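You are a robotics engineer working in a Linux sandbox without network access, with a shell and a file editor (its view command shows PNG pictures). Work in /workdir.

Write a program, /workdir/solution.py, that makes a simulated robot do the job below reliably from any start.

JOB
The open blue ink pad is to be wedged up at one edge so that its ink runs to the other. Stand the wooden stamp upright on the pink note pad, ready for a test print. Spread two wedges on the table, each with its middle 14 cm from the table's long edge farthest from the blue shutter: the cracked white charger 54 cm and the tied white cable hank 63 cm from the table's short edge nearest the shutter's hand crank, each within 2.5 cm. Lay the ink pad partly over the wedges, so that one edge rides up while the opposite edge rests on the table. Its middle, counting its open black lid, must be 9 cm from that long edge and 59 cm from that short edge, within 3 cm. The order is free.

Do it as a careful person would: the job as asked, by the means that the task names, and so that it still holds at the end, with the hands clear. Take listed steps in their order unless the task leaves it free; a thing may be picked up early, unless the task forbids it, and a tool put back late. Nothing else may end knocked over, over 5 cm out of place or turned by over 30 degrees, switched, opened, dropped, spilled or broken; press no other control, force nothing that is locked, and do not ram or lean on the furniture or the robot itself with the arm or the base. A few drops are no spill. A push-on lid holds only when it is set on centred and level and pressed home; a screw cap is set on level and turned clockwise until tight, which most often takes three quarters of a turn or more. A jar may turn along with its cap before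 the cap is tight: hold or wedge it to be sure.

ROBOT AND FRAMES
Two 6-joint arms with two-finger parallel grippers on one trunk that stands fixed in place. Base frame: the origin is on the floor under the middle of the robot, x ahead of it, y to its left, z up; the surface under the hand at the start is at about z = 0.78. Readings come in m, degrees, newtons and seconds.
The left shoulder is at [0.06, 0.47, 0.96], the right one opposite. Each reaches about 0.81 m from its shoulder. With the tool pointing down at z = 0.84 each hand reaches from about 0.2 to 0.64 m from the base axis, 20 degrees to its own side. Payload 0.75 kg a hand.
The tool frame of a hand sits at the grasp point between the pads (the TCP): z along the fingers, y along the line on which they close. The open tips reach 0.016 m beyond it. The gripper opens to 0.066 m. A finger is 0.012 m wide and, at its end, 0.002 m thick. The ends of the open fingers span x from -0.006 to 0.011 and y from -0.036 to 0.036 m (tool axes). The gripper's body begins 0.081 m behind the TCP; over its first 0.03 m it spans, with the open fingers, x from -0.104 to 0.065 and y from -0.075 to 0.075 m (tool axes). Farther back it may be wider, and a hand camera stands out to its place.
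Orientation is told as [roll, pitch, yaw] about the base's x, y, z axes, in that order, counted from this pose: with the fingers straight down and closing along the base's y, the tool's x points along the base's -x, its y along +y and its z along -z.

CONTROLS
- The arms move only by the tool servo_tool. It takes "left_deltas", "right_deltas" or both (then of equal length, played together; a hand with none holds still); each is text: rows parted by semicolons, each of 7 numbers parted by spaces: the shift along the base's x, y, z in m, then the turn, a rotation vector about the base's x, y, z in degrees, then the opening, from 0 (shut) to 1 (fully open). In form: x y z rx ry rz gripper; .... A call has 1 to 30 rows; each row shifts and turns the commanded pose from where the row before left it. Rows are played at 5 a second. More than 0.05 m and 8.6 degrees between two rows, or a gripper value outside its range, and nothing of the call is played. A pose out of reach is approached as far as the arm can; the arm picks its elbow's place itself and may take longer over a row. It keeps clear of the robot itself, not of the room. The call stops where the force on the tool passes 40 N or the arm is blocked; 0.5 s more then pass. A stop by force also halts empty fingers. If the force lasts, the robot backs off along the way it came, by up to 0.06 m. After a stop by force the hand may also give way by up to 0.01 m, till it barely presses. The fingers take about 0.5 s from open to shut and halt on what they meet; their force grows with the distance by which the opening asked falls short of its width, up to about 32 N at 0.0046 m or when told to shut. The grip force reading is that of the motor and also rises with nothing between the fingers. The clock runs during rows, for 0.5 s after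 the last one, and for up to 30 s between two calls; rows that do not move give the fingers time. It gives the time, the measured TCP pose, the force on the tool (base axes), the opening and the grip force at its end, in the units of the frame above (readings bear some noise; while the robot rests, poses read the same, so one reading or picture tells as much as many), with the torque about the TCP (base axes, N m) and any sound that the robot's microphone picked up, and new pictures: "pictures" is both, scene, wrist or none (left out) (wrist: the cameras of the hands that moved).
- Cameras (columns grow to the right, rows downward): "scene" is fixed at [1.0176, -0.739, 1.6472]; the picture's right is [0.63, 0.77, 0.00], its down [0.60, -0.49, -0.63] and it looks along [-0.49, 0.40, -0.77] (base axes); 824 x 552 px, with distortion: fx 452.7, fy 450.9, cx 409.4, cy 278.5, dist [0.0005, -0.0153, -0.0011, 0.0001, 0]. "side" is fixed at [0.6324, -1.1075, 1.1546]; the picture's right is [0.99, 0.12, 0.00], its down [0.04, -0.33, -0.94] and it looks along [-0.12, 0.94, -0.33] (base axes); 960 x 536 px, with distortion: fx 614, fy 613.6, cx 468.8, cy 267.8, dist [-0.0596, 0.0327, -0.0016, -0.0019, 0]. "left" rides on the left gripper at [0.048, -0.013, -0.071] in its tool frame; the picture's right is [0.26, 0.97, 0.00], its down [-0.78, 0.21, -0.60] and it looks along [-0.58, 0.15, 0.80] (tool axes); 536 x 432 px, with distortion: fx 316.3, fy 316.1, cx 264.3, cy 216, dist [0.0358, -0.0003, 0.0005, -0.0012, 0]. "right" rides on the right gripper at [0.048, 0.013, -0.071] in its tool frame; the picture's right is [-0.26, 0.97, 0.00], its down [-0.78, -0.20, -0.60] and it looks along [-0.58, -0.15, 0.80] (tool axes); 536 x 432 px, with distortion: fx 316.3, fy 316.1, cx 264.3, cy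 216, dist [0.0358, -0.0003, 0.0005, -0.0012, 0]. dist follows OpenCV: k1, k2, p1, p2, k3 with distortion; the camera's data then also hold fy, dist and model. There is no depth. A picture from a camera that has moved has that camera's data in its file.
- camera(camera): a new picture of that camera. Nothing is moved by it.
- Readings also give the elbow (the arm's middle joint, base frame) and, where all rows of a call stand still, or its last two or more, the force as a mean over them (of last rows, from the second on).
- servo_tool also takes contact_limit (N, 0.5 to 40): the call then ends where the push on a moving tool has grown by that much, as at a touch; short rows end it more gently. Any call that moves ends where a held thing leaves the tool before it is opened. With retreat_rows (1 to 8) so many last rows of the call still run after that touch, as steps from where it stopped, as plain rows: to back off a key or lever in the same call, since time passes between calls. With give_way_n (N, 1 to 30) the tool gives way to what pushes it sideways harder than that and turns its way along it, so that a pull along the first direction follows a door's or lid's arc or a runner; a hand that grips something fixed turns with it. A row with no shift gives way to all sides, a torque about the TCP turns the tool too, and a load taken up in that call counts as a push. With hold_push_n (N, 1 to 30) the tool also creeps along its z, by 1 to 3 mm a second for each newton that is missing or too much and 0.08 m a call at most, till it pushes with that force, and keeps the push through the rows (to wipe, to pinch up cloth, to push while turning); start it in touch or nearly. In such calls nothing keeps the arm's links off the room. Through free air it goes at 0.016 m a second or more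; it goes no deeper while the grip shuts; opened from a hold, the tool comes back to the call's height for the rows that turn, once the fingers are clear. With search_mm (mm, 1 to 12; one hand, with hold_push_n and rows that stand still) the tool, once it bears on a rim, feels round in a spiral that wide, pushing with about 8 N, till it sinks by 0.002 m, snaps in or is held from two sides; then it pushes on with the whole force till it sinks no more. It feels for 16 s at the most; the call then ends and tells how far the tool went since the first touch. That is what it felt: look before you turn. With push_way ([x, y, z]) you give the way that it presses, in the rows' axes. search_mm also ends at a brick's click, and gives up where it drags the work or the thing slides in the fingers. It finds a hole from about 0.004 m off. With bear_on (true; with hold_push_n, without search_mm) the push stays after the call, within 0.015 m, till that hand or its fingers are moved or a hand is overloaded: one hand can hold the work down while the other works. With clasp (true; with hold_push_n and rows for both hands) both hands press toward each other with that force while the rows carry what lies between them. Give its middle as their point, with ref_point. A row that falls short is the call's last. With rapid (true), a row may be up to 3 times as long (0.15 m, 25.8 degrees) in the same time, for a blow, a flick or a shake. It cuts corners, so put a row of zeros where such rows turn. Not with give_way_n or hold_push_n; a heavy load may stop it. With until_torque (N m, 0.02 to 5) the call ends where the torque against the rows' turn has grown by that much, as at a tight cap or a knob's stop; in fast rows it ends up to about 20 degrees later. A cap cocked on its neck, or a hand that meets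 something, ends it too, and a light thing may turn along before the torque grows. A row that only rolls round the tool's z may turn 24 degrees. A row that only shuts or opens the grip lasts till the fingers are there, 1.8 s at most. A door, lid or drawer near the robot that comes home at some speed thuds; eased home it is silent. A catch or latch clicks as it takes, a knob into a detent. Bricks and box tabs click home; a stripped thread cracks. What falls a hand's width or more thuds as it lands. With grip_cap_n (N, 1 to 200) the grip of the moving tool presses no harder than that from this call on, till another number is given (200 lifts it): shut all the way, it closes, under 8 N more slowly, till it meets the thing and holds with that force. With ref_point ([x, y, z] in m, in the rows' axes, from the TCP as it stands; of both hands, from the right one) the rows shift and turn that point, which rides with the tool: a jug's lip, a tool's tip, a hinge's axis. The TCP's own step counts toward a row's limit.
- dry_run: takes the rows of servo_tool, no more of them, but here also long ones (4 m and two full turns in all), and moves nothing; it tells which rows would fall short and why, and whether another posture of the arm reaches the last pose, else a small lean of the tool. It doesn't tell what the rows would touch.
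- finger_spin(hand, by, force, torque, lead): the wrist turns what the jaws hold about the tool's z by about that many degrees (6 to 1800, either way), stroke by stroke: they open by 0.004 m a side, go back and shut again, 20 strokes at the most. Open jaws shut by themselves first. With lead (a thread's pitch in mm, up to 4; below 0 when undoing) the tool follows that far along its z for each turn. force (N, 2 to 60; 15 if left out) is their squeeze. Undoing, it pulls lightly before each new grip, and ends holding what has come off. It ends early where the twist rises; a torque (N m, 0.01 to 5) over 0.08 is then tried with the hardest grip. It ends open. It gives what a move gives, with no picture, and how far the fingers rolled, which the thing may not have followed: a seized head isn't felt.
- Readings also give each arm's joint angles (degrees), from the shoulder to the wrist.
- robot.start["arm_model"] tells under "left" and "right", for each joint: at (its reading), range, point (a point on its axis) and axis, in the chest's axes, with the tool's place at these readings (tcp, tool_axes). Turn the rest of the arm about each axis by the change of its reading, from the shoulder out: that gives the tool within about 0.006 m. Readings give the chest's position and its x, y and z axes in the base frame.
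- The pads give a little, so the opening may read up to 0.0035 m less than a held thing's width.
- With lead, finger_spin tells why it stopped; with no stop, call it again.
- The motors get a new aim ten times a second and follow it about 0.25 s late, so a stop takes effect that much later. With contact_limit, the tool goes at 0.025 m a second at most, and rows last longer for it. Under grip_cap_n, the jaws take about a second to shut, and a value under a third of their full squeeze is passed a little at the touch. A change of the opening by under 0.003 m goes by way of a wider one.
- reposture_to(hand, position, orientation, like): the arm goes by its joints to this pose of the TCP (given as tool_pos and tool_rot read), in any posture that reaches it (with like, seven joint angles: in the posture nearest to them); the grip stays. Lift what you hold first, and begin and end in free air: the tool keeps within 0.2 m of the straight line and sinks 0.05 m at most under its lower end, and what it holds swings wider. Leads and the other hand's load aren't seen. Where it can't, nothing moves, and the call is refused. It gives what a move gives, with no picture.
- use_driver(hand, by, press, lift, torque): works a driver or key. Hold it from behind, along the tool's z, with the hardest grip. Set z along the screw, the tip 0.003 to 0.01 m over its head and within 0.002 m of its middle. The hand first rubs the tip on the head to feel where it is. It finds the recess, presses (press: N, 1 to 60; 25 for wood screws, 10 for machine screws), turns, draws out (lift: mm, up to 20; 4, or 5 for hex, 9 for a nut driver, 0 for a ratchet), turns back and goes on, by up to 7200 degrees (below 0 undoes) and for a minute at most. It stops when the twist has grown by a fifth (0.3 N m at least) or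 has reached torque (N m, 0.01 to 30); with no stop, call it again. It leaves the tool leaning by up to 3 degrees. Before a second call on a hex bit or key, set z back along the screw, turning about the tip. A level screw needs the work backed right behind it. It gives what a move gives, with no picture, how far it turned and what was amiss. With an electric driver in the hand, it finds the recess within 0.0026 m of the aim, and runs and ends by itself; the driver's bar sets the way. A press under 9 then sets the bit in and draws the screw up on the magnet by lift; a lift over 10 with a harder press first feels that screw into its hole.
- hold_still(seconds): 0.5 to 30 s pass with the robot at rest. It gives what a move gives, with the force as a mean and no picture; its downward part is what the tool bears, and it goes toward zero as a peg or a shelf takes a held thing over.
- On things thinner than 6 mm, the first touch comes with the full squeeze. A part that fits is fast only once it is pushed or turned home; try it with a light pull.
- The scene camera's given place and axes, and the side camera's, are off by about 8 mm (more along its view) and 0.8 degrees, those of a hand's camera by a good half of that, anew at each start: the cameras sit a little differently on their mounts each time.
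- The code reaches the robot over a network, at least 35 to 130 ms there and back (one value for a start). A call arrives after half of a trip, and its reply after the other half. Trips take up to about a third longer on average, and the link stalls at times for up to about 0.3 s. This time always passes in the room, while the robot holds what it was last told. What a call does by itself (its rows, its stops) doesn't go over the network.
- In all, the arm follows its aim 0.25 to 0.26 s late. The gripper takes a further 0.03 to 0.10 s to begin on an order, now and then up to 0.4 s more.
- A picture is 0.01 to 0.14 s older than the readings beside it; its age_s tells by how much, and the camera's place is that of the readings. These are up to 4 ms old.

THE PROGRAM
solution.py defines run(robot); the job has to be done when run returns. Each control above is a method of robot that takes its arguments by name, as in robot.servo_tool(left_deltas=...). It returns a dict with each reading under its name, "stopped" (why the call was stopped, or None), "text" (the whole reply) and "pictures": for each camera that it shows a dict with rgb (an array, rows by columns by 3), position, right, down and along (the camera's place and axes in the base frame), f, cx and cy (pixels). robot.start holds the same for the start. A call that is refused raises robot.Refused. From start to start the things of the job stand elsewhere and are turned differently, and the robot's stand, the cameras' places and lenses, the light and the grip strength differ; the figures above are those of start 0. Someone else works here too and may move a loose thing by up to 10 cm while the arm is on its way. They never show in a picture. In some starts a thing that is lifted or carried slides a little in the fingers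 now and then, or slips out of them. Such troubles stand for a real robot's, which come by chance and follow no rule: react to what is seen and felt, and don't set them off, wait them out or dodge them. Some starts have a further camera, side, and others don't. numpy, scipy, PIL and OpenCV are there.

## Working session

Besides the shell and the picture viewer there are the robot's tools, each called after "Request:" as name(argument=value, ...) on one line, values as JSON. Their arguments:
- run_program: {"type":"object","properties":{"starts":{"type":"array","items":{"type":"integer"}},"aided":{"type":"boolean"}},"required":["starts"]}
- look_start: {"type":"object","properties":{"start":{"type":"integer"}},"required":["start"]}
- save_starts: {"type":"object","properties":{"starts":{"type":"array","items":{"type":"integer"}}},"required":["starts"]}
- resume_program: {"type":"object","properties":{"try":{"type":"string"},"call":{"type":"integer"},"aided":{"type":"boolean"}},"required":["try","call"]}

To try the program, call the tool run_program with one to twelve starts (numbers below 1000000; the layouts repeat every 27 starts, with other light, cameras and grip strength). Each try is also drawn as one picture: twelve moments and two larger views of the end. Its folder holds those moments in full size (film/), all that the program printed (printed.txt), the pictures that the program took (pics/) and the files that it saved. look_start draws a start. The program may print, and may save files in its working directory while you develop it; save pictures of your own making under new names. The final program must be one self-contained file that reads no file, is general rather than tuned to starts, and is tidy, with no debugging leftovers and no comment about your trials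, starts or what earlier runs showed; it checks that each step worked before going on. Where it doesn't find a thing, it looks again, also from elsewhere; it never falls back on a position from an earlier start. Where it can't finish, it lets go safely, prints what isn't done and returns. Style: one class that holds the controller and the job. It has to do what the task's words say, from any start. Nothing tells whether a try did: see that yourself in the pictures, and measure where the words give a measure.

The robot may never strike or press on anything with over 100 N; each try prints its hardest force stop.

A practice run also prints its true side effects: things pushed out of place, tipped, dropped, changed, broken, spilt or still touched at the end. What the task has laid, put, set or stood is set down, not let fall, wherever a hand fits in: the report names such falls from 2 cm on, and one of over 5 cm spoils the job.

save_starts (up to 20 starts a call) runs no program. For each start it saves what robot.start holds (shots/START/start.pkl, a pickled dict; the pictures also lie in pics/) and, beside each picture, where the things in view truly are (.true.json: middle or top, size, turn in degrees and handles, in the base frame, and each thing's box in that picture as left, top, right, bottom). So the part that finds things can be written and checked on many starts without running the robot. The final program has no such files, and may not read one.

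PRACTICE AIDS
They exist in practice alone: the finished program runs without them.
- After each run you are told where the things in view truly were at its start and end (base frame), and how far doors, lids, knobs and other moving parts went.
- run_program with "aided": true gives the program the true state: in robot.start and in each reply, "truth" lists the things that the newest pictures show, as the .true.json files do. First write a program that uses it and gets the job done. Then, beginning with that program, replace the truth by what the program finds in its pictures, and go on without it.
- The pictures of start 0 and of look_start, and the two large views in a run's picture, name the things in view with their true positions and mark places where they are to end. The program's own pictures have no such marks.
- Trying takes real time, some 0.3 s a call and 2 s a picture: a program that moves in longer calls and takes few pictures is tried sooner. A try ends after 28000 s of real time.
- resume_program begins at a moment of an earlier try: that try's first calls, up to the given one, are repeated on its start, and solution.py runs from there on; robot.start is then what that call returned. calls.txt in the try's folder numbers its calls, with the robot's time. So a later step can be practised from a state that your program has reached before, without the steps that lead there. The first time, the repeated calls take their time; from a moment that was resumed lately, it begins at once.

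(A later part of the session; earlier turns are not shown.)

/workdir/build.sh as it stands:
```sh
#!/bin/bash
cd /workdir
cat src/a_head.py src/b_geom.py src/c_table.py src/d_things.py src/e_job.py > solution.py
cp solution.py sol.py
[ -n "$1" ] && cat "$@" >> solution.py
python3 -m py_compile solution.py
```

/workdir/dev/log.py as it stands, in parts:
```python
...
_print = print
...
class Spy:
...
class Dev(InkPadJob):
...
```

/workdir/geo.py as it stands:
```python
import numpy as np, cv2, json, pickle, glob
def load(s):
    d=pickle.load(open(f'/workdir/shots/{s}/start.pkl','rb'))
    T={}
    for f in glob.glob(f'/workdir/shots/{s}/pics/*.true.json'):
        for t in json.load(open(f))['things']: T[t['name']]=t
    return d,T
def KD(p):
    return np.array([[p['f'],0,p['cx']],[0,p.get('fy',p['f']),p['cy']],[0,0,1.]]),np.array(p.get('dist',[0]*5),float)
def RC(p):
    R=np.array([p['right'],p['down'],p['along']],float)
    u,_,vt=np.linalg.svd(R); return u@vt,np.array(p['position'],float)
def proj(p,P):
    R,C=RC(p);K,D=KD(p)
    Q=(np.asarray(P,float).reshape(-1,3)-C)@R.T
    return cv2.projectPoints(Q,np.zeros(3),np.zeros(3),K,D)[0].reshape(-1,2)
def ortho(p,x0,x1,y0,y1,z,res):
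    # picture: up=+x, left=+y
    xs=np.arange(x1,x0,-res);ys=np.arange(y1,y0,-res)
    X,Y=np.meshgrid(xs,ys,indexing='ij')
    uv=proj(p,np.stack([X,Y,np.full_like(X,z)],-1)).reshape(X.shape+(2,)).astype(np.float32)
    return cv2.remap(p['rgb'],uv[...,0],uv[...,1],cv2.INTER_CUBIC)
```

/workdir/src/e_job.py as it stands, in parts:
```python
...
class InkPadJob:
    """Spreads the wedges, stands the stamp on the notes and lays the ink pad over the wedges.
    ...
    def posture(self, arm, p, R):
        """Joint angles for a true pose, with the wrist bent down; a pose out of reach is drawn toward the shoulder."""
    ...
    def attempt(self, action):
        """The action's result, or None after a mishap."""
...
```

Request:
run_program(starts=[1,2,4,7,8], aided=true)

```text
start 1: the program ran to its end; ended at 629 s after 248 calls; force stops 0; side effects: none; picture: runs/021_start1/film.png
truly, at the start (base frame, m): rubber stamp middle [0.609, -0.251, 0.819], turned 65.0 degrees; sticky notes middle [0.456, -0.285, 0.785], turned -46.0 degrees; cracked wall charger middle [0.536, -0.142, 0.793], turned -115.0 degrees; packing table top [0.68, 0.0, 0.78], turned -90.0 degrees; tied cable hank middle [0.587, 0.055, 0.788], turned -90.0 degrees; ink pad middle [0.5, 0.238, 0.849], turned 0.0 degrees; flap of the unsealed speaker box middle [0.5, 0.173, 0.812], turned to 0.0 degrees (shut 0.0, open 70.0); unsealed speaker box middle [0.5, 0.238, 0.811], turned 0.0 degrees; curled stray label middle [0.638, 0.028, 0.78], turned 115.0 degrees; curled stray label end middle [0.644, 0.031, 0.784], turned to -64.0 degrees (shut 0.0, open 90.0); label sheet middle [0.706, 0.075, 0.78], turned -83.0 degrees
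truly, at the end (base frame, m): rubber stamp middle [0.456, -0.287, 0.829], turned 43.0 degrees; sticky notes middle [0.456, -0.285, 0.785], turned -46.0 degrees; cracked wall charger middle [0.449, 0.065, 0.793], turned 6.0 degrees; packing table top [0.68, 0.0, 0.78], turned -90.0 degrees; tied cable hank middle [0.432, -0.024, 0.788], turned -68.0 degrees; ink pad middle [0.388, 0.023, 0.802], turned 7.0 degrees; unsealed speaker box middle [0.5, 0.238, 0.811], turned 0.0 degrees
truly, parts that move: flap of the unsealed speaker box turns from 0 (shut) to 70 (open) degrees: 0 at the start, 0 to 0 on the way, -0 at the end; curled stray label end turns from 0 (shut) to 90 (open) degrees: -64 at the start, -64 to -64 on the way, -64 at the end; second strip of backing paper turns from 0 (shut) to 100 (open) degrees: -4 at the start, -4 to -4 on the way, -4 at the end; end of the label in the tenth column of the first  turns from 0 (shut) to 90 (open) degrees: -0 at the start, -0 to -0 on the way, -0 at the end; end of the label in the ninth column of the first  turns from 0 (shut) to 90 (open) degrees: -0 at the start, -0 to -0 on the way, -0 at the end; end of the label in the eighth column of the first turns from 0 (shut) to 90 (open) degrees: -0 at the start, -0 to -0 on the way, -0 at the end; end of the label in the sixth column of the first  turns from 0 (shut) to 90 (open) degrees: -0 at the start, -0 to -0 on the way, -0 at the end; seal end of the sealed speaker box marked f turns from 0 (shut) to 90 (open) degrees: 90 at the start, 90 to 90 on the way, 90 at the end
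plan {'pad': (0.6, 0), 'stamp': (0.5, -0.6)}
Looking again, because the charger has moved.
Looking again, because the charger has moved.
Looking again, because the charger has moved.
DROPPED stamp 0.5 [-166. -267.  824.] tilt 12 yaw 78.0
Looking again, because forced drop.
DROPPED pad 0.6 [-332.   28.  795.] tilt 8 yaw 5.0
Looking again, because forced drop.
Looking again, because the fingers missed the pad.
Looking again, because the fingers missed the pad.
Looking again, because the fingers missed the pad.
The job is done.
cpu 200 s, robot 625 s, calls 247
SCORE charger 9,-5 z13 t0 y-84 | hank -8,-4 z8 t0 y22 | stamp 0,-2 z49 t0 y43 | pad -2,3 z22 t16 y7

start 2: the program ran to its end; ended at 368 s after 134 calls; force stops 0; side effects: stamp tipped; picture: runs/021_start2/film.png
truly, at the start (base frame, m): rubber stamp middle [0.644, -0.357, 0.819], turned -111.0 degrees; sticky notes middle [0.433, -0.258, 0.785], turned -73.0 degrees; cracked wall charger middle [0.465, -0.102, 0.793], turned -97.0 degrees; packing table top [0.68, 0.0, 0.78], turned -90.0 degrees; tied cable hank middle [0.592, -0.071, 0.788], turned -90.0 degrees; ink pad middle [0.441, 0.2, 0.849], turned 0.0 degrees; flap of the unsealed speaker box middle [0.441, 0.135, 0.812], turned to 0.0 degrees (shut 0.0, open 70.0); unsealed speaker box middle [0.441, 0.2, 0.811], turned 0.0 degrees
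truly, at the end (base frame, m): rubber stamp middle [0.471, -0.313, 0.796], turned -67.0 degrees; sticky notes middle [0.433, -0.258, 0.785], turned -73.0 degrees; cracked wall charger middle [0.447, 0.072, 0.793], turned 4.0 degrees; packing table top [0.68, 0.0, 0.78], turned -90.0 degrees; tied cable hank middle [0.43, -0.04, 0.788], turned -77.0 degrees; ink pad middle [0.395, 0.037, 0.804], turned 8.0 degrees; unsealed speaker box middle [0.441, 0.2, 0.811], turned 0.0 degrees; flap of the unsealed speaker box middle [0.441, 0.135, 0.812], turned to 0.0 degrees (shut 0.0, open 70.0)
truly, parts that move: flap of the unsealed speaker box turns from 0 (shut) to 70 (open) degrees: 0 at the start, 0 to 0 on the way, 0 at the end; curled stray label end turns from 0 (shut) to 90 (open) degrees: -64 at the start, -64 to -64 on the way, -64 at the end; second strip of backing paper turns from 0 (shut) to 100 (open) degrees: -4 at the start, -4 to -4 on the way, -4 at the end; end of the label in the tenth column of the first  turns from 0 (shut) to 90 (open) degrees: -0 at the start, -0 to -0 on the way, -0 at the end; end of the label in the ninth column of the first  turns from 0 (shut) to 90 (open) degrees: -0 at the start, -0 to -0 on the way, -0 at the end; end of the label in the eighth column of the first turns from 0 (shut) to 90 (open) degrees: -0 at the start, -0 to -0 on the way, -0 at the end; end of the label in the sixth column of the first  turns from 0 (shut) to 90 (open) degrees: -0 at the start, -0 to -0 on the way, -0 at the end; flap of the sealed speaker box marked f turns from 0 (shut) to 70 (open) degrees: -0 at the start, -0 to -0 on the way, -0 at the end
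plan {'pad': (0.45, 0), 'stamp': (0.7, 0.6)}
DROPPED stamp 0.7 [-212. -293.  796.] tilt 89 yaw -67.0
Looking again, because forced drop.
DROPPED pad 0.45 [-288.   57.  804.] tilt 18 yaw 8.0
Looking again, because forced drop.
Not done: stamp.
cpu 113 s, robot 367 s, calls 133
SCORE charger 7,2 z13 t0 y-86 | hank -10,-20 z8 t0 y13 | stamp 38,-55 z16 t89 y-67 | pad 5,17 z24 t18 y8

start 4: the program ran to its end; ended at 383 s after 154 calls; force stops 0; side effects: none; picture: runs/021_start4/film.png
truly, at the start (base frame, m): rubber stamp middle [0.396, -0.242, 0.819], turned -136.0 degrees; sticky notes middle [0.296, -0.229, 0.785], turned 168.0 degrees; cracked wall charger middle [0.521, -0.065, 0.793], turned -83.0 degrees; packing table top [0.58, 0.1, 0.78], turned -90.0 degrees; tied cable hank middle [0.452, 0.12, 0.788], turned -90.0 degrees; ink pad middle [0.4, 0.4, 0.849], turned 0.0 degrees; flap of the unsealed speaker box middle [0.4, 0.326, 0.812], turned to 0.0 degrees (shut 0.0, open 70.0); unsealed speaker box middle [0.4, 0.391, 0.811], turned 0.0 degrees; curled stray label end middle [0.544, 0.131, 0.784], turned to -64.0 degrees (shut 0.0, open 90.0); curled stray label middle [0.538, 0.129, 0.78], turned 115.0 degrees; label sheet middle [0.606, 0.175, 0.78], turned -83.0 degrees; seal label middle [0.607, -0.182, 0.899], turned 94.0 degrees; seal end of the sealed speaker box marked f middle [0.611, -0.182, 0.903], turned to 90.0 degrees (shut 0.0, open 90.0); flap of the sealed speaker box marked f middle [0.608, -0.181, 0.874], turned to -0.0 degrees (shut 0.0, open 70.0); second strip of backing paper middle [0.638, 0.179, 0.78], turned to -4.0 degrees (shut 0.0, open 100.0); end of the label in the first column of the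 first  middle [0.642, 0.242, 0.781], turned to -0.0 degrees (shut 0.0, open 90.0)
truly, at the end (base frame, m): rubber stamp middle [0.299, -0.229, 0.829], turned 169.0 degrees; sticky notes middle [0.296, -0.229, 0.785], turned 168.0 degrees; cracked wall charger middle [0.343, 0.176, 0.793], turned 5.0 degrees; packing table top [0.58, 0.1, 0.78], turned -90.0 degrees; tied cable hank middle [0.328, 0.079, 0.788], turned -83.0 degrees; ink pad middle [0.286, 0.123, 0.803], turned 5.0 degrees; flap of the unsealed speaker box middle [0.4, 0.326, 0.812], turned to 0.0 degrees (shut 0.0, open 70.0); unsealed speaker box middle [0.4, 0.391, 0.811], turned 0.0 degrees; seal end of the loosely sealed speaker box middle [0.607, -0.271, 0.907], turned to 22.0 degrees (shut 0.0, open 90.0); seal label middle [0.605, -0.271, 0.899], turned 95.0 degrees; flap of the loosely sealed speaker box middle [0.607, -0.272, 0.874], turned to -0.0 degrees (shut 0.0, open 70.0); seal label middle [0.607, -0.182, 0.899], turned 94.0 degrees; seal label middle [0.607, -0.268, 0.837], turned 96.0 degrees; seal end of the sealed speaker box marked f middle [0.611, -0.182, 0.903], turned to 90.0 degrees (shut 0.0, open 90.0); flap of the sealed speaker box marked f middle [0.608, -0.181, 0.874], turned to -0.0 degrees (shut 0.0, open 70.0); flap of the sealed speaker box marked e middle [0.608, -0.266, 0.812], turned to 0.0 degrees (shut 0.0, open 70.0)
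truly, parts that move: flap of the unsealed speaker box turns from 0 (shut) to 70 (open) degrees: 0 at the start, 0 to 0 on the way, 0 at the end; curled stray label end turns from 0 (shut) to 90 (open) degrees: -64 at the start, -64 to -64 on the way, -64 at the end; seal end of the sealed speaker box marked f turns from 0 (shut) to 90 (open) degrees: 90 at the start, 90 to 90 on the way, 90 at the end; flap of the sealed speaker box marked f turns from 0 (shut) to 70 (open) degrees: -0 at the start, -0 to -0 on the way, -0 at the end; second strip of backing paper turns from 0 (shut) to 100 (open) degrees: -4 at the start, -4 to -4 on the way, -4 at the end; end of the label in the first column of the first  turns from 0 (shut) to 90 (open) degrees: -0 at the start, -0 to -0 on the way, -0 at the end; seal end of the loosely sealed speaker box turns from 0 (shut) to 90 (open) degrees: 22 at the start, 22 to 22 on the way, 22 at the end; flap of the loosely sealed speaker box turns from 0 (shut) to 70 (open) degrees: -0 at the start, -0 to -0 on the way, -0 at the end
plan {'pad': (0.15, 0), 'stamp': (0.4, 0.6)}
DROPPED stamp 0.4 [-190. -338.  819.] tilt 0 yaw 179.0
Looking again, because forced drop.
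DROPPED pad 0.15 [-182.  254.  849.] tilt 0 yaw 3.0
Looking again, because forced drop.
The job is done.
cpu 124 s, robot 379 s, calls 153
SCORE charger 3,6 z13 t0 y-85 | hank -12,-1 z8 t0 y7 | stamp 3,0 z49 t0 y169 | pad -4,3 z23 t16 y5

start 7: the program ran to its end; ended at 251 s after 102 calls; force stops 0; side effects: stamp tipped; stamp was dropped, not set down; picture: runs/021_start7/film.png
truly, at the start (base frame, m): rubber stamp middle [0.475, -0.358, 0.819], turned -94.0 degrees; sticky notes middle [0.441, -0.126, 0.785], turned 106.0 degrees; cracked wall charger middle [0.513, -0.241, 0.793], turned 85.0 degrees; packing table top [0.63, 0.05, 0.78], turned -90.0 degrees; tied cable hank middle [0.519, 0.02, 0.788], turned -90.0 degrees; ink pad middle [0.45, 0.295, 0.849], turned 0.0 degrees; seal label middle [0.657, -0.232, 0.899], turned 94.0 degrees; seal end of the sealed speaker box marked f middle [0.661, -0.232, 0.903], turned to 90.0 degrees (shut 0.0, open 90.0); flap of the sealed speaker box marked f middle [0.658, -0.231, 0.874], turned to -0.0 degrees (shut 0.0, open 70.0); seal end of the loosely sealed speaker box middle [0.657, -0.321, 0.907], turned to 22.0 degrees (shut 0.0, open 90.0); seal label middle [0.655, -0.321, 0.899], turned 95.0 degrees; seal label middle [0.657, -0.229, 0.837], turned 97.0 degrees; flap of the loosely sealed speaker box middle [0.657, -0.322, 0.874], turned to -0.0 degrees (shut 0.0, open 70.0); flap of the unsealed speaker box middle [0.45, 0.23, 0.812], turned to 0.0 degrees (shut 0.0, open 70.0); flap of the sealed speaker box marked d middle [0.659, -0.23, 0.812], turned to 0.0 degrees (shut 0.0, open 70.0); seal label middle [0.657, -0.319, 0.837], turned 96.0 degrees
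truly, at the end (base frame, m): rubber stamp middle [0.482, -0.185, 0.796], turned -39.0 degrees; sticky notes middle [0.441, -0.126, 0.785], turned 106.0 degrees; cracked wall charger middle [0.396, 0.127, 0.793], turned -176.0 degrees; packing table top [0.63, 0.05, 0.78], turned -90.0 degrees; tied cable hank middle [0.38, 0.036, 0.788], turned -83.0 degrees; ink pad middle [0.45, 0.295, 0.849], turned 0.0 degrees; seal label middle [0.657, -0.232, 0.899], turned 94.0 degrees; seal end of the loosely sealed speaker box middle [0.657, -0.321, 0.907], turned to 22.0 degrees (shut 0.0, open 90.0); seal label middle [0.655, -0.321, 0.899], turned 95.0 degrees; flap of the sealed speaker box marked f middle [0.658, -0.231, 0.874], turned to -0.0 degrees (shut 0.0, open 70.0); flap of the loosely sealed speaker box middle [0.657, -0.322, 0.874], turned to -0.0 degrees (shut 0.0, open 70.0); seal label middle [0.657, -0.229, 0.837], turned 97.0 degrees; seal label middle [0.657, -0.319, 0.837], turned 96.0 degrees; flap of the sealed speaker box marked d middle [0.659, -0.23, 0.812], turned to 0.0 degrees (shut 0.0, open 70.0); flap of the sealed speaker box marked e middle [0.658, -0.316, 0.812], turned to 0.0 degrees (shut 0.0, open 70.0); sealed speaker box marked f middle [0.723, -0.226, 0.872], turned -86.0 degrees
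truly, parts that move: seal end of the sealed speaker box marked f turns from 0 (shut) to 90 (open) degrees: 90 at the start, 90 to 90 on the way, 90 at the end; flap of the sealed speaker box marked f turns from 0 (shut) to 70 (open) degrees: -0 at the start, -0 to -0 on the way, -0 at the end; seal end of the loosely sealed speaker box turns from 0 (shut) to 90 (open) degrees: 22 at the start, 22 to 22 on the way, 22 at the end; flap of the loosely sealed speaker box turns from 0 (shut) to 70 (open) degrees: -0 at the start, -0 to -0 on the way, -0 at the end; flap of the unsealed speaker box turns from 0 (shut) to 70 (open) degrees: 0 at the start, 0 to 0 on the way, 0 at the end; flap of the sealed speaker box marked d turns from 0 (shut) to 70 (open) degrees: 0 at the start, 0 to 0 on the way, 0 at the end; curled stray label end turns from 0 (shut) to 90 (open) degrees: -64 at the start, -64 to -64 on the way, -64 at the end; second strip of backing paper turns from 0 (shut) to 100 (open) degrees: -4 at the start, -4 to -4 on the way, -4 at the end
ght arm has not followed.
Looking again, because the right arm has not followed.
Looking again, because the right arm has not followed.
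Looking again, because the right arm has not followed.
Looking again, because the right arm has not followed.
Looking again, because the right arm has not followed.
Looking again, because the right arm has not followed.
Looking again, because the right arm has not followed.
Looking again, because the right arm has not followed.
Looking again, because the right arm has not followed.
Looking again, because the right arm has not followed.
Looking again, because the right arm has not followed.
Looking again, because the right arm has not followed.
Looking again, because the right arm has not followed.
Not done: stamp, pad.
cpu 78 s, robot 251 s, calls 101
SCORE charger 6,7 z13 t0 y-266 | hank -10,6 z8 t0 y7 | stamp 41,-59 z16 t89 y-39 | pad 110,225 z69 t0 y0

start 8: the program ran to its end; ended at 549 s after 217 calls; force stops 0; side effects: stamp tipped; picture: runs/021_start8/film.png
truly, at the start (base frame, m): rubber stamp middle [0.418, -0.384, 0.819], turned 81.0 degrees; sticky notes middle [0.322, -0.292, 0.785], turned 9.0 degrees; cracked wall charger middle [0.577, -0.072, 0.793], turned -180.0 degrees; packing table top [0.63, 0.0, 0.78], turned -90.0 degrees; tied cable hank middle [0.48, 0.033, 0.788], turned -90.0 degrees; ink pad middle [0.481, 0.2, 0.849], turned 0.0 degrees; flap of the unsealed speaker box middle [0.481, 0.135, 0.812], turned to 0.0 degrees (shut 0.0, open 70.0); unsealed speaker box middle [0.481, 0.2, 0.811], turned 0.0 degrees; seal label middle [0.657, -0.282, 0.899], turned 94.0 degrees; seal end of the sealed speaker box marked f middle [0.661, -0.282, 0.903], turned to 90.0 degrees (shut 0.0, open 90.0); flap of the sealed speaker box marked f middle [0.658, -0.281, 0.874], turned to -0.0 degrees (shut 0.0,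 open 70.0); seal end of the loosely sealed speaker box middle [0.657, -0.371, 0.907], turned to 22.0 degrees (shut 0.0, open 90.0); seal label middle [0.655, -0.371, 0.899], turned 95.0 degrees; flap of the loosely sealed speaker box middle [0.657, -0.372, 0.874], turned to -0.0 degrees (shut 0.0, open 70.0); seal label middle [0.657, -0.279, 0.837], turned 97.0 degrees; flap of the sealed speaker box marked d middle [0.659, -0.28, 0.812], turned to 0.0 degrees (shut 0.0, open 70.0)
truly, at the end (base frame, m): rubber stamp middle [0.317, -0.306, 0.806], turned 98.0 degrees; sticky notes middle [0.322, -0.292, 0.785], turned 9.0 degrees; cracked wall charger middle [0.399, 0.075, 0.793], turned -163.0 degrees; packing table top [0.63, 0.0, 0.78], turned -90.0 degrees; tied cable hank middle [0.38, -0.021, 0.788], turned -86.0 degrees; ink pad middle [0.337, 0.027, 0.803], turned 5.0 degrees; unsealed speaker box middle [0.481, 0.2, 0.811], turned 0.0 degrees; flap of the unsealed speaker box middle [0.481, 0.135, 0.812], turned to 0.0 degrees (shut 0.0, open 70.0); seal label middle [0.657, -0.282, 0.899], turned 94.0 degrees; seal end of the loosely sealed speaker box middle [0.657, -0.371, 0.907], turned to 22.0 degrees (shut 0.0, open 90.0); seal label middle [0.655, -0.371, 0.899], turned 95.0 degrees; seal end of the sealed speaker box marked f middle [0.661, -0.282, 0.903], turned to 90.0 degrees (shut 0.0, open 90.0); flap of the sealed speaker box marked f middle [0.658, -0.281, 0.874], turned to -0.0 degrees (shut 0.0, open 70.0)
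truly, parts that move: flap of the unsealed speaker box turns from 0 (shut) to 70 (open) degrees: 0 at the start, 0 to 0 on the way, 0 at the end; seal end of the sealed speaker box marked f turns from 0 (shut) to 90 (open) degrees: 90 at the start, 90 to 90 on the way, 90 at the end; flap of the sealed speaker box marked f turns from 0 (shut) to 70 (open) degrees: -0 at the start, -0 to -0 on the way, -0 at the end; seal end of the loosely sealed speaker box turns from 0 (shut) to 90 (open) degrees: 22 at the start, 22 to 22 on the way, 22 at the end; flap of the loosely sealed speaker box turns from 0 (shut) to 70 (open) degrees: -0 at the start, -0 to -0 on the way, -0 at the end; flap of the sealed speaker box marked d turns from 0 (shut) to 70 (open) degrees: 0 at the start, 0 to 0 on the way, 0 at the end; curled stray label end turns from 0 (shut) to 90 (open) degrees: -64 at the start, -64 to -64 on the way, -64 at the end; second strip of backing paper turns from 0 (shut) to 100 (open) degrees: -4 at the start, -4 to -4 on the way, -4 at the end
plan {'pad': (0.8, 0), 'stamp': (0.9, 0.6)}
DROPPED stamp 0.9 [-313. -293.  806.] tilt 89 yaw 98.0
Looking again, because forced drop.
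DROPPED pad 0.8 [-280.   68.  806.] tilt 15 yaw 2.0
Looking again, because forced drop.
Not done: stamp.
cpu 180 s, robot 549 s, calls 216
SCORE charger 9,5 z13 t0 y-253 | hank -10,-1 z8 t0 y4 | stamp -5,-14 z26 t89 y98 | pad -3,7 z23 t16 y5
```

```bash
cd /workdir && for s in 2 7 8; do echo == $s; awk '/DROPPED stamp/{f=1} f' runs/021_start$s/log.txt | cut -c1-230 | head -24; done
```

```text
== 2
DROPPED stamp 0.7 [-212. -293.  796.] tilt 89 yaw -67.0
Looking again, because forced drop.
[94 246s]   let go from 0.0659 F None
[97 255s]   spot scene stamp 0.89/0.89 -206 -314 16 r90 p0 y-67 | err 3 -1 -0 y0 tilt89 
[98 269s]     move right [-102. -353.  964.] err [  1.   2. -15.] [-0.4  1.4  0.2] q [13. 41. 49.  1. 92.  3.] want [13. 39. 49.  1. 92.  3.] F [28.3, 4.6, 4.4] o 0.0659
[99 270s]   spot hand stamp -0.64/-0.57 None loc 0.88
[101 275s]   spot hand stamp 0.92/0.92 -206 -313 16 r90 p0 y-70 | err 3 -0 -0 y-3 tilt89 loc 0.88
[101 275s] survey pad -240 200 69 r0 p0 y0 | err -1 0 -0 y0 tilt0; stamp -206 -313 16 r90 p0 y-70 | err 3 -0 -0 y-3 tilt89 undone ['stamp', 'pad']
[104 288s]   spot hand charger 0.65/0.80 -235 69 13 r0 p0 y-85 | err -2 -3 -0 y-0 tilt0 loc 0.89
[104 288s]   spot hand hank 0.67/0.67 -252 -21 8 r-0 p0 y-174 | err -0 -2 -0 y-180 tilt0 loc 0.89
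[106 295s]   spot hand pad 0.96/0.98 -240 200 69 r0 p0 y0 | err -1 0 -0 y0 tilt0 loc 0.95
[106 295s] pick pad left skew 0 lean 0 roll -0 [ 30.  35.  77.   1.  67. -61.]
[108 305s]   spot hand pad 0.43/0.76 -241 200 69 r0 p0 y1 | err -2 0 -0 y1 tilt0 loc 0.91
[111 313s]   descend empty x1 from [-1. -1. 25.] err [-0.  0.  3.] [-0.1 -0.1  0.1] F [3.3, -2.5, 9.4]
[113 315s]   PH touch      2  -1   0 yaw  -1 tilt 0 foot 61 top 77 hand [-187.7  218.7  860.3] o 0.0360
[115 317s]   PH shut       1  -2   1 yaw  -0 tilt 1 foot 61 top 79 hand [-187.8  218.9  860.6] o 0.0020
[116 319s]   held 0.0020
[117 320s]   PH lifted     2  -2   1 yaw  -0 tilt 2 foot 73 top 93 hand [-188.8  219.5  873.3] o 0.0020
DROPPED pad 0.45 [-288.   57.  804.] tilt 18 yaw 8.0
Looking again, because forced drop.
[120 323s]   let go from 0.0301 F None
[123 331s]     move left [-453.  349. 1020.] err [ 5. -1. 15.] [ 1.2 -1.9  0. ] q [ 38. -29. 122.  -1.  85.  11.] want [ 36. -30. 125.   1.  83.  10.] F [5.6, -6.3, 1.8] o 0.0449
[125 333s]   spot scene pad 0.42/0.42 -279 91 69 r0 p0 y-7 | err 6 54 45 y-15 tilt18 
[125 333s]   spot scene hank 0.46/0.46 -69 -465 8 r0 p0 y18 | err 181 -425 -0 y5 tilt0 
== 7
DROPPED stamp 0.5 [-158. -235.  796.] tilt 89 yaw -39.0
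Looking again, because forced drop.
[77 217s]   let go from 0.0660 F None
Looking again, because the right arm has not followed.
Looking again, because the right arm has not followed.
Looking again, because the right arm has not followed.
Looking again, because the right arm has not followed.
Looking again, because the right arm has not followed.
Looking again, because the right arm has not followed.
Looking again, because the right arm has not followed.
Looking again, because the right arm has not followed.
Looking again, because the right arm has not followed.
Looking again, because the right arm has not followed.
Looking again, because the right arm has not followed.
Looking again, because the right arm has not followed.
Looking again, because the right arm has not followed.
Looking again, because the right arm has not followed.
Looking again, because the right arm has not followed.
Looking again, because the right arm has not followed.
Looking again, because the right arm has not followed.
Looking again, because the right arm has not followed.
Looking again, because the right arm has not followed.
Looking again, because the right arm has not followed.
Looking again, because the right arm has not followed.
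== 8
DROPPED stamp 0.9 [-313. -293.  806.] tilt 89 yaw 98.0
Looking again, because forced drop.
[66 172s]   let go from 0.0662 F None
[69 178s]   spot scene stamp 0.52/0.52 -342 -317 16 r90 p0 y-27 | err -29 -11 -10 y-125 tilt89 
[71 188s]   spot hand stamp -0.56/-0.56 None loc 0.89
[73 194s]   spot hand stamp 0.84/0.84 -302 -305 16 r90 p0 y-80 | err 11 1 -10 y-178 tilt89 loc 0.93
[73 194s] survey pad -151 198 69 r0 p0 y1 | err -2 -2 -0 y1 tilt0; stamp -302 -305 16 r90 p0 y-80 | err 11 1 -10 y-178 tilt89 undone ['stamp', 'pad']
[76 205s]   spot hand charger 0.68/0.84 -233 73 13 r0 p0 y108 | err -1 -2 -0 y1 tilt0 loc 0.90
[76 205s]   spot hand hank 0.67/0.67 -249 -22 8 r0 p0 y-173 | err 0 -3 -0 y-179 tilt0 loc 0.90
[78 212s]   spot hand pad 0.95/0.97 -151 199 69 r0 p0 y0 | err -2 -1 -0 y0 tilt0 loc 0.93
[78 212s] pick pad left skew 0 lean 0 roll 0 [ 27.  45.  59.   2.  79. -61.]
[80 222s]   spot hand pad 0.51/0.80 -152 199 69 r0 p0 y2 | err -3 -1 -0 y2 tilt0 loc 0.93
[84 230s]   descend empty x1 from [-0.  1. 23.] err [0. 0. 4.] [ 0.  -0.3 -0.5] F [8.4, -3.9, 14.1]
[86 232s]   PH touch      4   0  -1 yaw  -2 tilt 0 foot 60 top 76 hand [-97.5 217.4 861. ] o 0.0363
[88 235s]   PH shut       2  -2   0 yaw  -1 tilt 0 foot 61 top 77 hand [-96.9 216.9 861.3] o 0.0019
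[89 236s]   held 0.0019
[90 237s]   PH lifted     0  -2  -1 yaw  -0 tilt 1 foot 67 top 86 hand [-100.1  218.5  868.9] o 0.0019
DROPPED pad 0.8 [-280.   68.  806.] tilt 15 yaw 2.0
Looking again, because forced drop.
[93 242s]   let go from 0.0300 F None
[96 250s]     move left [-400.  342. 1020.] err [ 1. -4. 20.] [ 0.7 -2.2 -0.1] q [ 37. -27. 120.   0.  88.  13.] want [ 34. -26. 123.   2.  86.  10.] F [9.6, -9.1, 4.2] o 0.0450
[98 251s]   spot scene pad -0.47/-0.47 None 
[98 251s]   spot scene stamp 0.52/0.52 -342 -317 16 r90 p0 y-27 | err -29 -11 -10 y-125 tilt89 
[98 251s]   spot scene charger 0.16/0.59 -224 79 13 r0 p0 y109 | err 8 4 -0 y2 tilt0 
```

```bash
cd /workdir && echo == 1; awk '/DROPPED pad/{f=1} f' runs/021_start1/log.txt | cut -c1-190 | head -70; for s in 4 8; do grep "PH" runs/021_start$s/log.txt | tail -4 | cut -c1-120; done
```

```text
== 1
DROPPED pad 0.6 [-332.   28.  795.] tilt 8 yaw 5.0
Looking again, because forced drop.
[146 406s]   let go from 0.0302 F None
[149 414s]     move left [-453.  318. 1020.] err [ 1. -2. 17.] [ 1.  -1.7  0.3] q [ 42. -25. 119.   1.  86.  16.] want [ 40. -25. 122.   3.  84.  14.] F [9.2, -6.8, 3.8] o 0.0450
[151 416s]   spot scene pad 0.52/0.52 -285 73 69 r0 p0 y3 | err 44 34 54 y-2 tilt8 
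[153 424s]   spot hand pad -0.46/-0.43 None loc 0.95
[155 429s]   spot hand pad 0.75/0.87 -330 41 18 r-1 p-9 y5 | err -1 2 3 y0 tilt8 loc 0.91
[155 429s] survey pad -330 41 18 r-1 p-9 y5 | err -1 2 3 y0 tilt8 undone ['pad']
[157 435s]   spot hand charger 0.67/0.82 -237 71 13 r0 p0 y-85 | err 0 -2 -0 y1 tilt0 loc 0.88
[157 435s]   spot hand hank 0.51/0.68 -249 -25 8 r0 p0 y15 | err 0 -0 -0 y-2 tilt0 loc 0.88
[159 440s]   spot hand pad 0.74/0.83 -327 40 17 r-1 p-8 y5 | err 2 1 2 y0 tilt8 loc 0.89
[159 440s] pick pad left skew 0 lean 8 roll 8 [ 51.  42.  74.  -4.  60. -31.]
[161 446s]   spot hand pad 0.39/0.74 -329 44 17 r-1 p-8 y3 | err -0 5 2 y-2 tilt8 loc 0.85
[165 454s]   descend empty x2 from [-4.  2. 25.] err [ 3. -2.  6.] [-0.7 -0.7 -0.2] F [7.3, -6.2, 16.6]
[167 456s]   PH touch      0  -5  -2 yaw   2 tilt 8 foot -1 top 32 hand [-274.5   60.5  819. ] o 0.0362
[169 458s]   PH shut       6  -2  -1 yaw  -1 tilt 8 foot 0 top 32 hand [-274.    59.8  819.3] o 0.0003
Looking again, because the fingers missed the pad.
[169 458s]   let go from 0.0003 F [2.0, -1.0, 4.0]
[172 466s]     move left [-453.  318. 1020.] err [ 4. -5. 16.] [ 0.5 -2.1  0.5] q [ 42. -25. 119.   2.  86.  16.] want [ 40. -25. 122.   3.  84.  14.] F [6.6, -9.0, 3.8] o 0.0150
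[174 468s] survey pad -329 44 17 r-1 p-8 y3 | err -6 2 1 y1 tilt9 undone ['pad']
[176 478s]   spot hand charger 0.65/0.84 -237 67 13 r0 p0 y-85 | err 1 0 -0 y0 tilt0 loc 0.88
[176 478s]   spot hand hank 0.47/0.62 -249 -26 8 r0 p0 y16 | err -0 0 -0 y-1 tilt0 loc 0.88
[178 482s]   spot hand pad 0.71/0.84 -322 43 16 r-0 p-8 y2 | err 1 1 0 y0 tilt9 loc 0.89
[178 482s] pick pad left skew 0 lean 8 roll 8 [ 51.  43.  72.  -5.  61. -34.]
[180 488s]   spot hand pad 0.40/0.76 -323 45 16 r-0 p-8 y-0 | err -0 3 0 y-2 tilt9 loc 0.85
[185 497s]   descend empty x2 from [-3.  0. 24.] err [ 2. -1.  6.] [-0.4 -0.7  0.1] F [-11.8, 15.3, 11.5]
[187 499s]   PH touch      0  -3  -0 yaw   2 tilt 9 foot 0 top 32 hand [-268.1   60.6  818.6] o 0.0359
[189 501s]   PH shut       0  -5  -0 yaw   6 tilt 8 foot -1 top 32 hand [-267.3   60.1  819.8] o 0.0001
Looking again, because the fingers missed the pad.
[189 501s]   let go from 0.0001 F [-5.8, 6.9, 2.7]
[191 505s]     move left [-275.   61.  869.] err [ -3.   2. -15.] [ 1.3  0.9 -0.1] q [ 51.  39.  72.  -5.  66. -37.] want [ 51.  37.  71.  -4.  66. -37.] F [-0.3, 1.7, -8.5] o 0.0148
[192 510s]     move left [-453.  318. 1020.] err [ 3. -5. 18.] [ 0.9 -1.8  0.2] q [ 42. -24. 118.   1.  86.  16.] want [ 40. -25. 122.   3.  84.  14.] F [7.9, -9.2, 3.5] o 0.0148
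[194 512s] survey pad -323 45 16 r-0 p-8 y-0 | err 12 3 3 y-7 tilt6 undone ['pad']
[196 522s]   spot hand charger 0.57/0.82 -232 66 13 r0 p0 y-83 | err -1 1 -0 y1 tilt0 loc 0.88
[196 522s]   spot hand hank 0.48/0.64 -250 -26 8 r0 p0 y17 | err -1 0 -0 y-1 tilt0 loc 0.88
[198 526s]   spot hand pad 0.72/0.80 -334 44 16 r-1 p-6 y7 | err 1 2 3 y0 tilt6 loc 0.89
[198 526s] pick pad left skew 0 lean 6 roll 6 [ 51.  41.  76.  -2.  60. -30.]
[200 533s]   spot hand pad 0.39/0.73 -337 44 16 r-1 p-6 y9 | err -2 2 3 y2 tilt6 loc 0.85
[205 542s]   descend empty x1 from [-1. -1. 25.] err [-1.  3. -0.] [0.1 0.1 0.4] F [1.4, -3.1, 5.9]
[207 543s]   PH touch      2  -1  -3 yaw  -2 tilt 4 foot -1 top 27 hand [-288.7   73.1  807.1] o 0.0358
[209 546s]   PH shut       2   1  -8 yaw  -2 tilt 0 foot 0 top 16 hand [-289.5   74.5  806.1] o 0.0000
Looking again, because the fingers missed the pad.
[209 546s]   let go from 0.0000 F [1.2, -3.5, -2.3]
[214 555s] survey pad -337 44 16 r-1 p-6 y9 | err -2 -1 8 y2 tilt0 undone ['pad']
[216 565s]   spot hand charger 0.64/0.85 -231 66 13 r0 p0 y-84 | err -0 1 -0 y0 tilt0 loc 0.88
[216 565s]   spot hand hank 0.58/0.66 -249 -25 8 r0 p0 y20 | err -0 -1 -0 y-1 tilt0 loc 0.88
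[218 570s]   spot hand pad 0.90/0.95 -336 46 8 r0 p0 y7 | err -1 1 -0 y0 tilt0 loc 0.89
[218 570s] pick pad left skew 0 lean 0 roll 0 [ 49.  45.  71.   3.  65. -35.]
[220 577s]   spot hand pad 0.46/0.78 -336 45 8 r0 p0 y8 | err -1 0 -0 y1 tilt0 loc 0.89
[224 584s]   descend empty x1 from [-1. -1. 23.] err [ 1. -1.  4.] [-0.2 -0.3  0.3] F [3.5, -5.2, 11.0]
[226 586s]   PH touch      2  -0   0 yaw  -1 tilt 0 foot 0 top 16 hand [-283.6   70.1  800.4] o 0.0356
[228 588s]   PH shut       2  -2   0 yaw   1 tilt 0 foot 0 top 16 hand [-283.5   69.9  800.5] o 0.0020
[229 590s]   held 0.0020
[230 590s]   PH lifted     1  -2  -2 yaw   0 tilt 1 foot 9 top 28 hand [-284.6   70.9  812.3] o 0.0020
[232 597s] put pad -289 24 23 r0 p-16 y5 
[235 603s]   PH in hand    1  -3  -3 yaw  -0 tilt 19 foot 6 top 60 hand [-241.6   44.3  843.4] o 0.0020
[236 605s]   descend pad x1 from [ 1. -0. 13.] err [-0.  1.  6.] [-0.3 -0.6  0.1] F [1.1, -0.8, 3.2]
[238 607s]   PH down      -0  -1   3 yaw   1 tilt 18 foot 0 top 52 hand [-243.6   46.6  835. ] o 0.0020
[240 609s]   PH open      -3  -1  -1 yaw   2 tilt 16 foot 0 top 45 hand [-244.1   47.6  834.4] o 0.0160
[240 609s]   let go from 0.0160 F [12.8, -16.3, -2.5]
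[242 612s]   PH away      -3  -1  -1 yaw   2 tilt 16 foot 0 top 45 hand [-256.6   43.5  885.2] o 0.0160
[245 617s]   spot hand pad 0.67/0.83 -291 24 23 r-0 p-16 y7 | err 1 1 1 y0 tilt16 loc 0.90
[247 625s]   spot scene hank 0.21/0.61 -256 -30 8 r0 p0 y20 | err -8 -6 -0 y-2 tilt0 
[247 625s] survey  undone []
The job is done.
cpu 200 s, robot 625 s, calls 247
SCORE charger 9,-5 z13 t0 y-84 | hank -8,-4 z8 t0 y22 | stamp 0,-2 z49 t0 y43 | pad -2,3 z22 t16 y7
[141 359s]   PH in hand    0  -2  -1 yaw  -0 tilt 18 foot 7 top 57 hand [-247.6   42.6  839.8] o 0.0020
[144 362s]   PH down       1  -1   1 yaw  -0 tilt 17 foot 0 top 48 hand [-246.9   44.1  832. ] o 0.0020
[146 365s]   PH open      -0  -1  -0 yaw  -0 tilt 16 foot 0 top 46 hand [-246.9   44.2  831.9] o 0.0160
[148 368s]   PH away      -0  -1  -0 yaw  -0 tilt 16 foot 0 top 46 hand [-260.9   43.8  880.8] o 0.0160
[200 512s]   PH in hand    0  -0   0 yaw  -1 tilt 18 foot 10 top 59 hand [-244.1   44.2  842.9] o 0.0021
[204 517s]   PH down       0   3   1 yaw  -1 tilt 16 foot 0 top 48 hand [-243.6   46.1  831.1] o 0.0021
[206 519s]   PH open      -3   3  -0 yaw   0 tilt 16 foot 0 top 46 hand [-243.4   46.3  831.1] o 0.0161
[208 522s]   PH away      -3   3  -0 yaw   0 tilt 16 foot 0 top 46 hand [-256.7   44.7  871.9] o 0.0161
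```

```bash
cd /workdir && cat t17.py; sed -n 70,82p runs/021_start7/calls.txt; grep -n "stamp" runs/021_start7/log.txt | cut -c1-200 | tail -8
```

```text
import numpy as np, pickle, time, sys
import sol as S
from geo import load
class Rb: pass
NAMES={'pad':('ink pad',0),'notes':('sticky notes',0),'stamp':('rubber stamp',0),'charger':('cracked wall charger',-90),'hank':('tied cable hank',90)}
def setup(s):
    d,T=load(s); r=Rb(); r.start=d
    j=S.InkPadJob(r); j.centre=np.r_[T['packing table']['top'][:2],0]
    for k,(n,dy) in NAMES.items():
        t=T[n]; j.poses[k]=np.r_[np.r_[t['centre'][:2],t['foot_top_z'][0]]-j.centre,0,0,np.radians(t['yaw']+dy)]
    j.poses['box']=np.r_[j.poses['pad'][:2],.78,0,0,0]
    j.poses['stack']=np.array([.093,-.321,.78,0,0,.05])
    return j
if __name__=='__main__':
  for s in (range(int(sys.argv[1]),int(sys.argv[2])) if len(sys.argv)==3 else map(int,sys.argv[1].split(','))):
    j=setup(s); t=time.time(); log=[]
    def transfer(plan,goals):
        p,R,sk=plan.pick; a=plan.arm; st=S.twisted(plan.name,j.poses[plan.name],sk)
        ch=S.axes_of(plan.goal)@S.axes_of(st).T
        p2,R2=ch@(p-st[:3])+plan.goal[:3],ch@R
        q=np.degrees(j.posture(a,p,R)); q2=np.degrees(j.posture(a,p2,R2))
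        log.append(f"{plan.name[:3]}{'*' if goals!=j.goals else ''} {a.name[0]} c{plan.cost:.1f} lean{np.degrees(np.arccos(-R[2,2])):.0f} roll{np.degrees(np.arcsin(R[2,1])):.0f} sk{np.degrees(sk):.0f} J3 {q[2]:.0f}/{q2[2]:.0f} J6 {q[5]:.0f}/{q2[5]:.0f} yaw{np.degrees(plan.goal[5]):.0f}")
        j.poses[plan.name]=plan.goal
    j.transfer=transfer
    for k in range(8):
        if not j.undone() or not j.step(): break
    print(s,' | '.join(log),j.undone(),round(time.time()-t,1),flush=True)
70 205.2 s servo_tool
71 208.0 s servo_tool
72 209.5 s servo_tool
73 211.2 s servo_tool
74 213.5 s servo_tool
75 215.9 s servo_tool
76 217.4 s servo_tool
77 217.5 s camera
78 220.2 s servo_tool
79 222.0 s servo_tool
80 223.4 s servo_tool
81 224.7 s servo_tool
82 226.1 s servo_tool
20:[37 106s] survey pad -182 244 69 r0 p0 y1 | err -2 -1 -0 y1 tilt0; stamp -158 -410 39 r0 p0 y-94 | err -3 -2 -0 y-0 tilt0; hank -75 -74 8 r0 p0 y-6 | err -1 0 -0 y-1 tilt0 undone ['hank', 'stamp', 
30:[62 173s] survey pad -182 244 69 r0 p0 y1 | err -2 -1 -0 y1 tilt0; stamp -158 -410 39 r0 p0 y-94 | err -3 -2 -0 y-0 tilt0 undone ['stamp', 'pad']
32:[66 192s]   spot hand stamp 0.92/0.92 -155 -410 39 r0 p0 y-88 | err 0 -2 -0 y6 tilt0 loc 0.91
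33:[66 192s] pick stamp right skew 0 lean 0 roll 0 [ 14.  26.  98.   2.  56. -16.]
34:[68 200s]   spot hand stamp 0.93/0.93 -155 -410 39 r0 p0 y-98 | err -0 -2 -0 y-4 tilt0 loc 0.89
37:DROPPED stamp 0.5 [-158. -235.  796.] tilt 89 yaw -39.0
63:Not done: stamp, pad.
65:SCORE charger 6,7 z13 t0 y-266 | hank -10,6 z8 t0 y7 | stamp 41,-59 z16 t89 y-39 | pad 110,225 z69 t0 y0
```

View /workdir/runs/021_start7/film/11_251s.png

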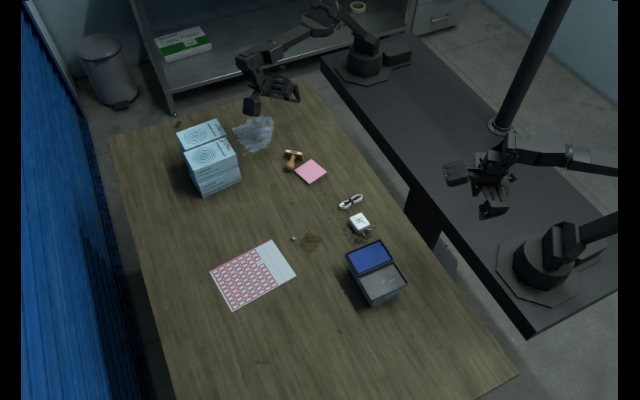

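```bash
cd /workdir && cat > dev/peek.py <<'E'


def run(robot):
    s = robot.start
    _print({k: s[k] for k in s if k.startswith('right_')}, 'arm_model' in s)
    job = Dev(Spy(robot))
    job.centre = np.array([0.63, 0.05, 0])
    arm = job.arms[1]
    def move(arm, *poses, **k):
        q0 = np.degrees(arm.q)
        try:
            InkPadJob.move(job, arm, *poses, **k)
        finally:
            _print('from', np.round(q0), 'want', [np.round(np.degrees(job.posture(arm, *p))) for p in poses], 'got', np.round(np.degrees(arm.q)), job.robot.last['right_joint angles'], np.round(arm.p - arm.aim[0], 3), job.robot.last['text'][:200])
    job.move = move
    for _ in range(3):
        job.attempt(job.clear_away)
    _print(_LOG)
E
./build.sh dev/log.py dev/peek.py
```

```text
(no output)
```

Request:
resume_program(try="021_start7", call=77, aided=true)

```text
start 7: the program ran to its end; ended at 222 s after 4 calls; force stops 0; side effects: stamp tipped; stamp was dropped, not set down; picture: runs/022_start7/film.png
truly, at the start (base frame, m): rubber stamp middle [0.475, -0.358, 0.819], turned -94.0 degrees; sticky notes middle [0.441, -0.126, 0.785], turned 106.0 degrees; cracked wall charger middle [0.513, -0.241, 0.793], turned 85.0 degrees; packing table top [0.63, 0.05, 0.78], turned -90.0 degrees; tied cable hank middle [0.519, 0.02, 0.788], turned -90.0 degrees; ink pad middle [0.45, 0.295, 0.849], turned 0.0 degrees; seal label middle [0.657, -0.232, 0.899], turned 94.0 degrees; seal end of the sealed speaker box marked f middle [0.661, -0.232, 0.903], turned to 90.0 degrees (shut 0.0, open 90.0); flap of the sealed speaker box marked f middle [0.658, -0.231, 0.874], turned to -0.0 degrees (shut 0.0, open 70.0); seal end of the loosely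 sealed speaker box middle [0.657, -0.321, 0.907], turned to 22.0 degrees (shut 0.0, open 90.0); seal label middle [0.655, -0.321, 0.899], turned 95.0 degrees; seal label middle [0.657, -0.229, 0.837], turned 97.0 degrees; flap of the loosely sealed speaker box middle [0.657, -0.322, 0.874], turned to -0.0 degrees (shut 0.0, open 70.0); flap of the unsealed speaker box middle [0.45, 0.23, 0.812], turned to 0.0 degrees (shut 0.0, open 70.0); flap of the sealed speaker box marked d middle [0.659, -0.23, 0.812], turned to 0.0 degrees (shut 0.0, open 70.0); seal label middle [0.657, -0.319, 0.837], turned 96.0 degrees
truly, at the end (base frame, m): rubber stamp middle [0.487, -0.194, 0.796], turned -48.0 degrees; sticky notes middle [0.441, -0.126, 0.785], turned 106.0 degrees; cracked wall charger middle [0.396, 0.127, 0.793], turned -175.0 degrees; packing table top [0.63, 0.05, 0.78], turned -90.0 degrees; tied cable hank middle [0.381, 0.035, 0.788], turned -85.0 degrees; ink pad middle [0.45, 0.295, 0.849], turned 0.0 degrees; seal label middle [0.657, -0.232, 0.899], turned 94.0 degrees; seal end of the loosely sealed speaker box middle [0.657, -0.321, 0.907], turned to 22.0 degrees (shut 0.0, open 90.0); flap of the sealed speaker box marked f middle [0.658, -0.231, 0.874], turned to -0.0 degrees (shut 0.0, open 70.0); seal label middle [0.655, -0.321, 0.899], turned 95.0 degrees; flap of the loosely sealed speaker box middle [0.657, -0.322, 0.874], turned to -0.0 degrees (shut 0.0, open 70.0); seal label middle [0.657, -0.229, 0.837], turned 97.0 degrees; seal label middle [0.657, -0.319, 0.837], turned 96.0 degrees; flap of the sealed speaker box marked d middle [0.659, -0.23, 0.812], turned to 0.0 degrees (shut 0.0, open 70.0); flap of the sealed speaker box marked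 e middle [0.658, -0.316, 0.812], turned to 0.0 degrees (shut 0.0, open 70.0); sealed speaker box marked f middle [0.723, -0.226, 0.872], turned -86.0 degrees
truly, parts that move: seal end of the sealed speaker box marked f turns from 0 (shut) to 90 (open) degrees: 90 at the start, 90 to 90 on the way, 90 at the end; flap of the sealed speaker box marked f turns from 0 (shut) to 70 (open) degrees: -0 at the start, -0 to -0 on the way, -0 at the end; seal end of the loosely sealed speaker box turns from 0 (shut) to 90 (open) degrees: 22 at the start, 22 to 22 on the way, 22 at the end; flap of the loosely sealed speaker box turns from 0 (shut) to 70 (open) degrees: -0 at the start, -0 to -0 on the way, -0 at the end; flap of the unsealed speaker box turns from 0 (shut) to 70 (open) degrees: 0 at the start, 0 to 0 on the way, 0 at the end; flap of the sealed speaker box marked d turns from 0 (shut) to 70 (open) degrees: 0 at the start, 0 to 0 on the way, 0 at the end; curled stray label end turns from 0 (shut) to 90 (open) degrees: -64 at the start, -64 to -64 on the way, -64 at the end; second strip of backing paper turns from 0 (shut) to 100 (open) degrees: -4 at the start, -4 to -4 on the way, -4 at the end
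{'right_tool_pos': [0.4628, -0.2394, 0.8642], 'right_tool_rot': [20.8, 28.9, 38.0], 'right_ft_force': [-23.6, -9.5, 0.3], 'right_wrist_torque': [0.03, -0.43, -0.11], 'right_opening': 0.0658, 'right_finger_force': 0.1, 'right_joint angles': [24.0, 52.5, 0.0, 50.5, 14.3, 109.1, -7.9], 'right_elbow': [0.3114, -0.3565, 1.0942]} True
from [ 24.  52.  51.  14. 109.  -8.] want [array([ 23.,  59.,  31.,  15., 122.,  -5.])] got [ 23.  60.  30.  16. 123.  -5.] [22.8, 59.9, 0.0, 29.8, 15.8, 122.9, -5.0] [ 0.     0.002 -0.001] time_s: 218.6
left_tool_pos: [0.2218, 0.3272, 1.0406]
left_tool_rot: [2.6, -2.7, -26.7]
left_ft_force: [0.6, -0.1, -0.5]
left_wrist_torque: [0.01, 0.06, 0.01]
left_opening: 0.0661
left_finger_force: 0
from [ 23.  60.  30.  16. 123.  -5.] want [array([ 23.,  47.,  31.,  19., 134.,  -1.]), array([ 40., -26., 123.,   0.,  83.,  14.]), array([ 40., -26., 123.,   0.,  83.,  14.])] got [ 23.  53.  35.  16. 125.  -4.] [22.7, 53.2, 0.0, 34.3, 16.5, 125.3, -3.8] [ 0.243  0.083 -0.078] time_s: 220.1
left_tool_pos: [0.2218, 0.3272, 1.0406]
left_tool_rot: [2.6, -2.7, -26.7]
left_ft_force: [-0.7, 1.0, 0.3]
left_wrist_torque: [0.01, -0.02, 0.05]
left_opening: 0.0661
left_finger_force: 0
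from [ 23.  53.  35.  16. 125.  -4.] want [array([ 23.,  47.,  31.,  19., 134.,  -0.]), array([ 40., -26., 123.,   0.,  83.,  14.]), array([ 40., -26., 123.,   0.,  83.,  14.])] got [ 23.  51.  36.  16. 125.  -4.] [22.7, 51.5, 0.0, 35.7, 16.5, 125.5, -3.8] [ 0.24   0.081 -0.068] time_s: 221.1
left_tool_pos: [0.2218, 0.3272, 1.0406]
left_tool_rot: [2.6, -2.7, -26.7]
left_ft_force: [1.1, -0.1, 0.0]
left_wrist_torque: [0.03, -0.02, 0.05]
left_opening: 0.0661
left_finger_force: 0
from [ 23.  51.  36.  16. 125.  -4.] want [array([ 23.,  47.,  31.,  19., 134.,  -0.]), array([ 40., -26., 123.,   0.,  83.,  14.]), array([ 40., -26., 123.,   0.,  83.,  14.])] got [ 23.  50.  37.  17. 125.  -4.] [22.5, 49.9, 0.0, 37.1, 16.7, 125.6, -3.6] [ 0.237  0.079 -0.06 ] time_s: 222.1
left_tool_pos: [0.2218, 0.3272, 1.0406]
left_tool_rot: [2.6, -2.7, -26.7]
left_ft_force: [-0.7, 0.1, -0.3]
left_wrist_torque: [0.0, 0.0, 0.03]
left_opening: 0.0661
left_finger_force: 0.1
['[0 216s]   let go from 0.0658 F [-23.6, -9.5, 0.3]', 'Looking again, because the right arm has not followed.', 'Looking again, because the right arm has not followed.', 'Looking again, because the right arm has not followed.']
```

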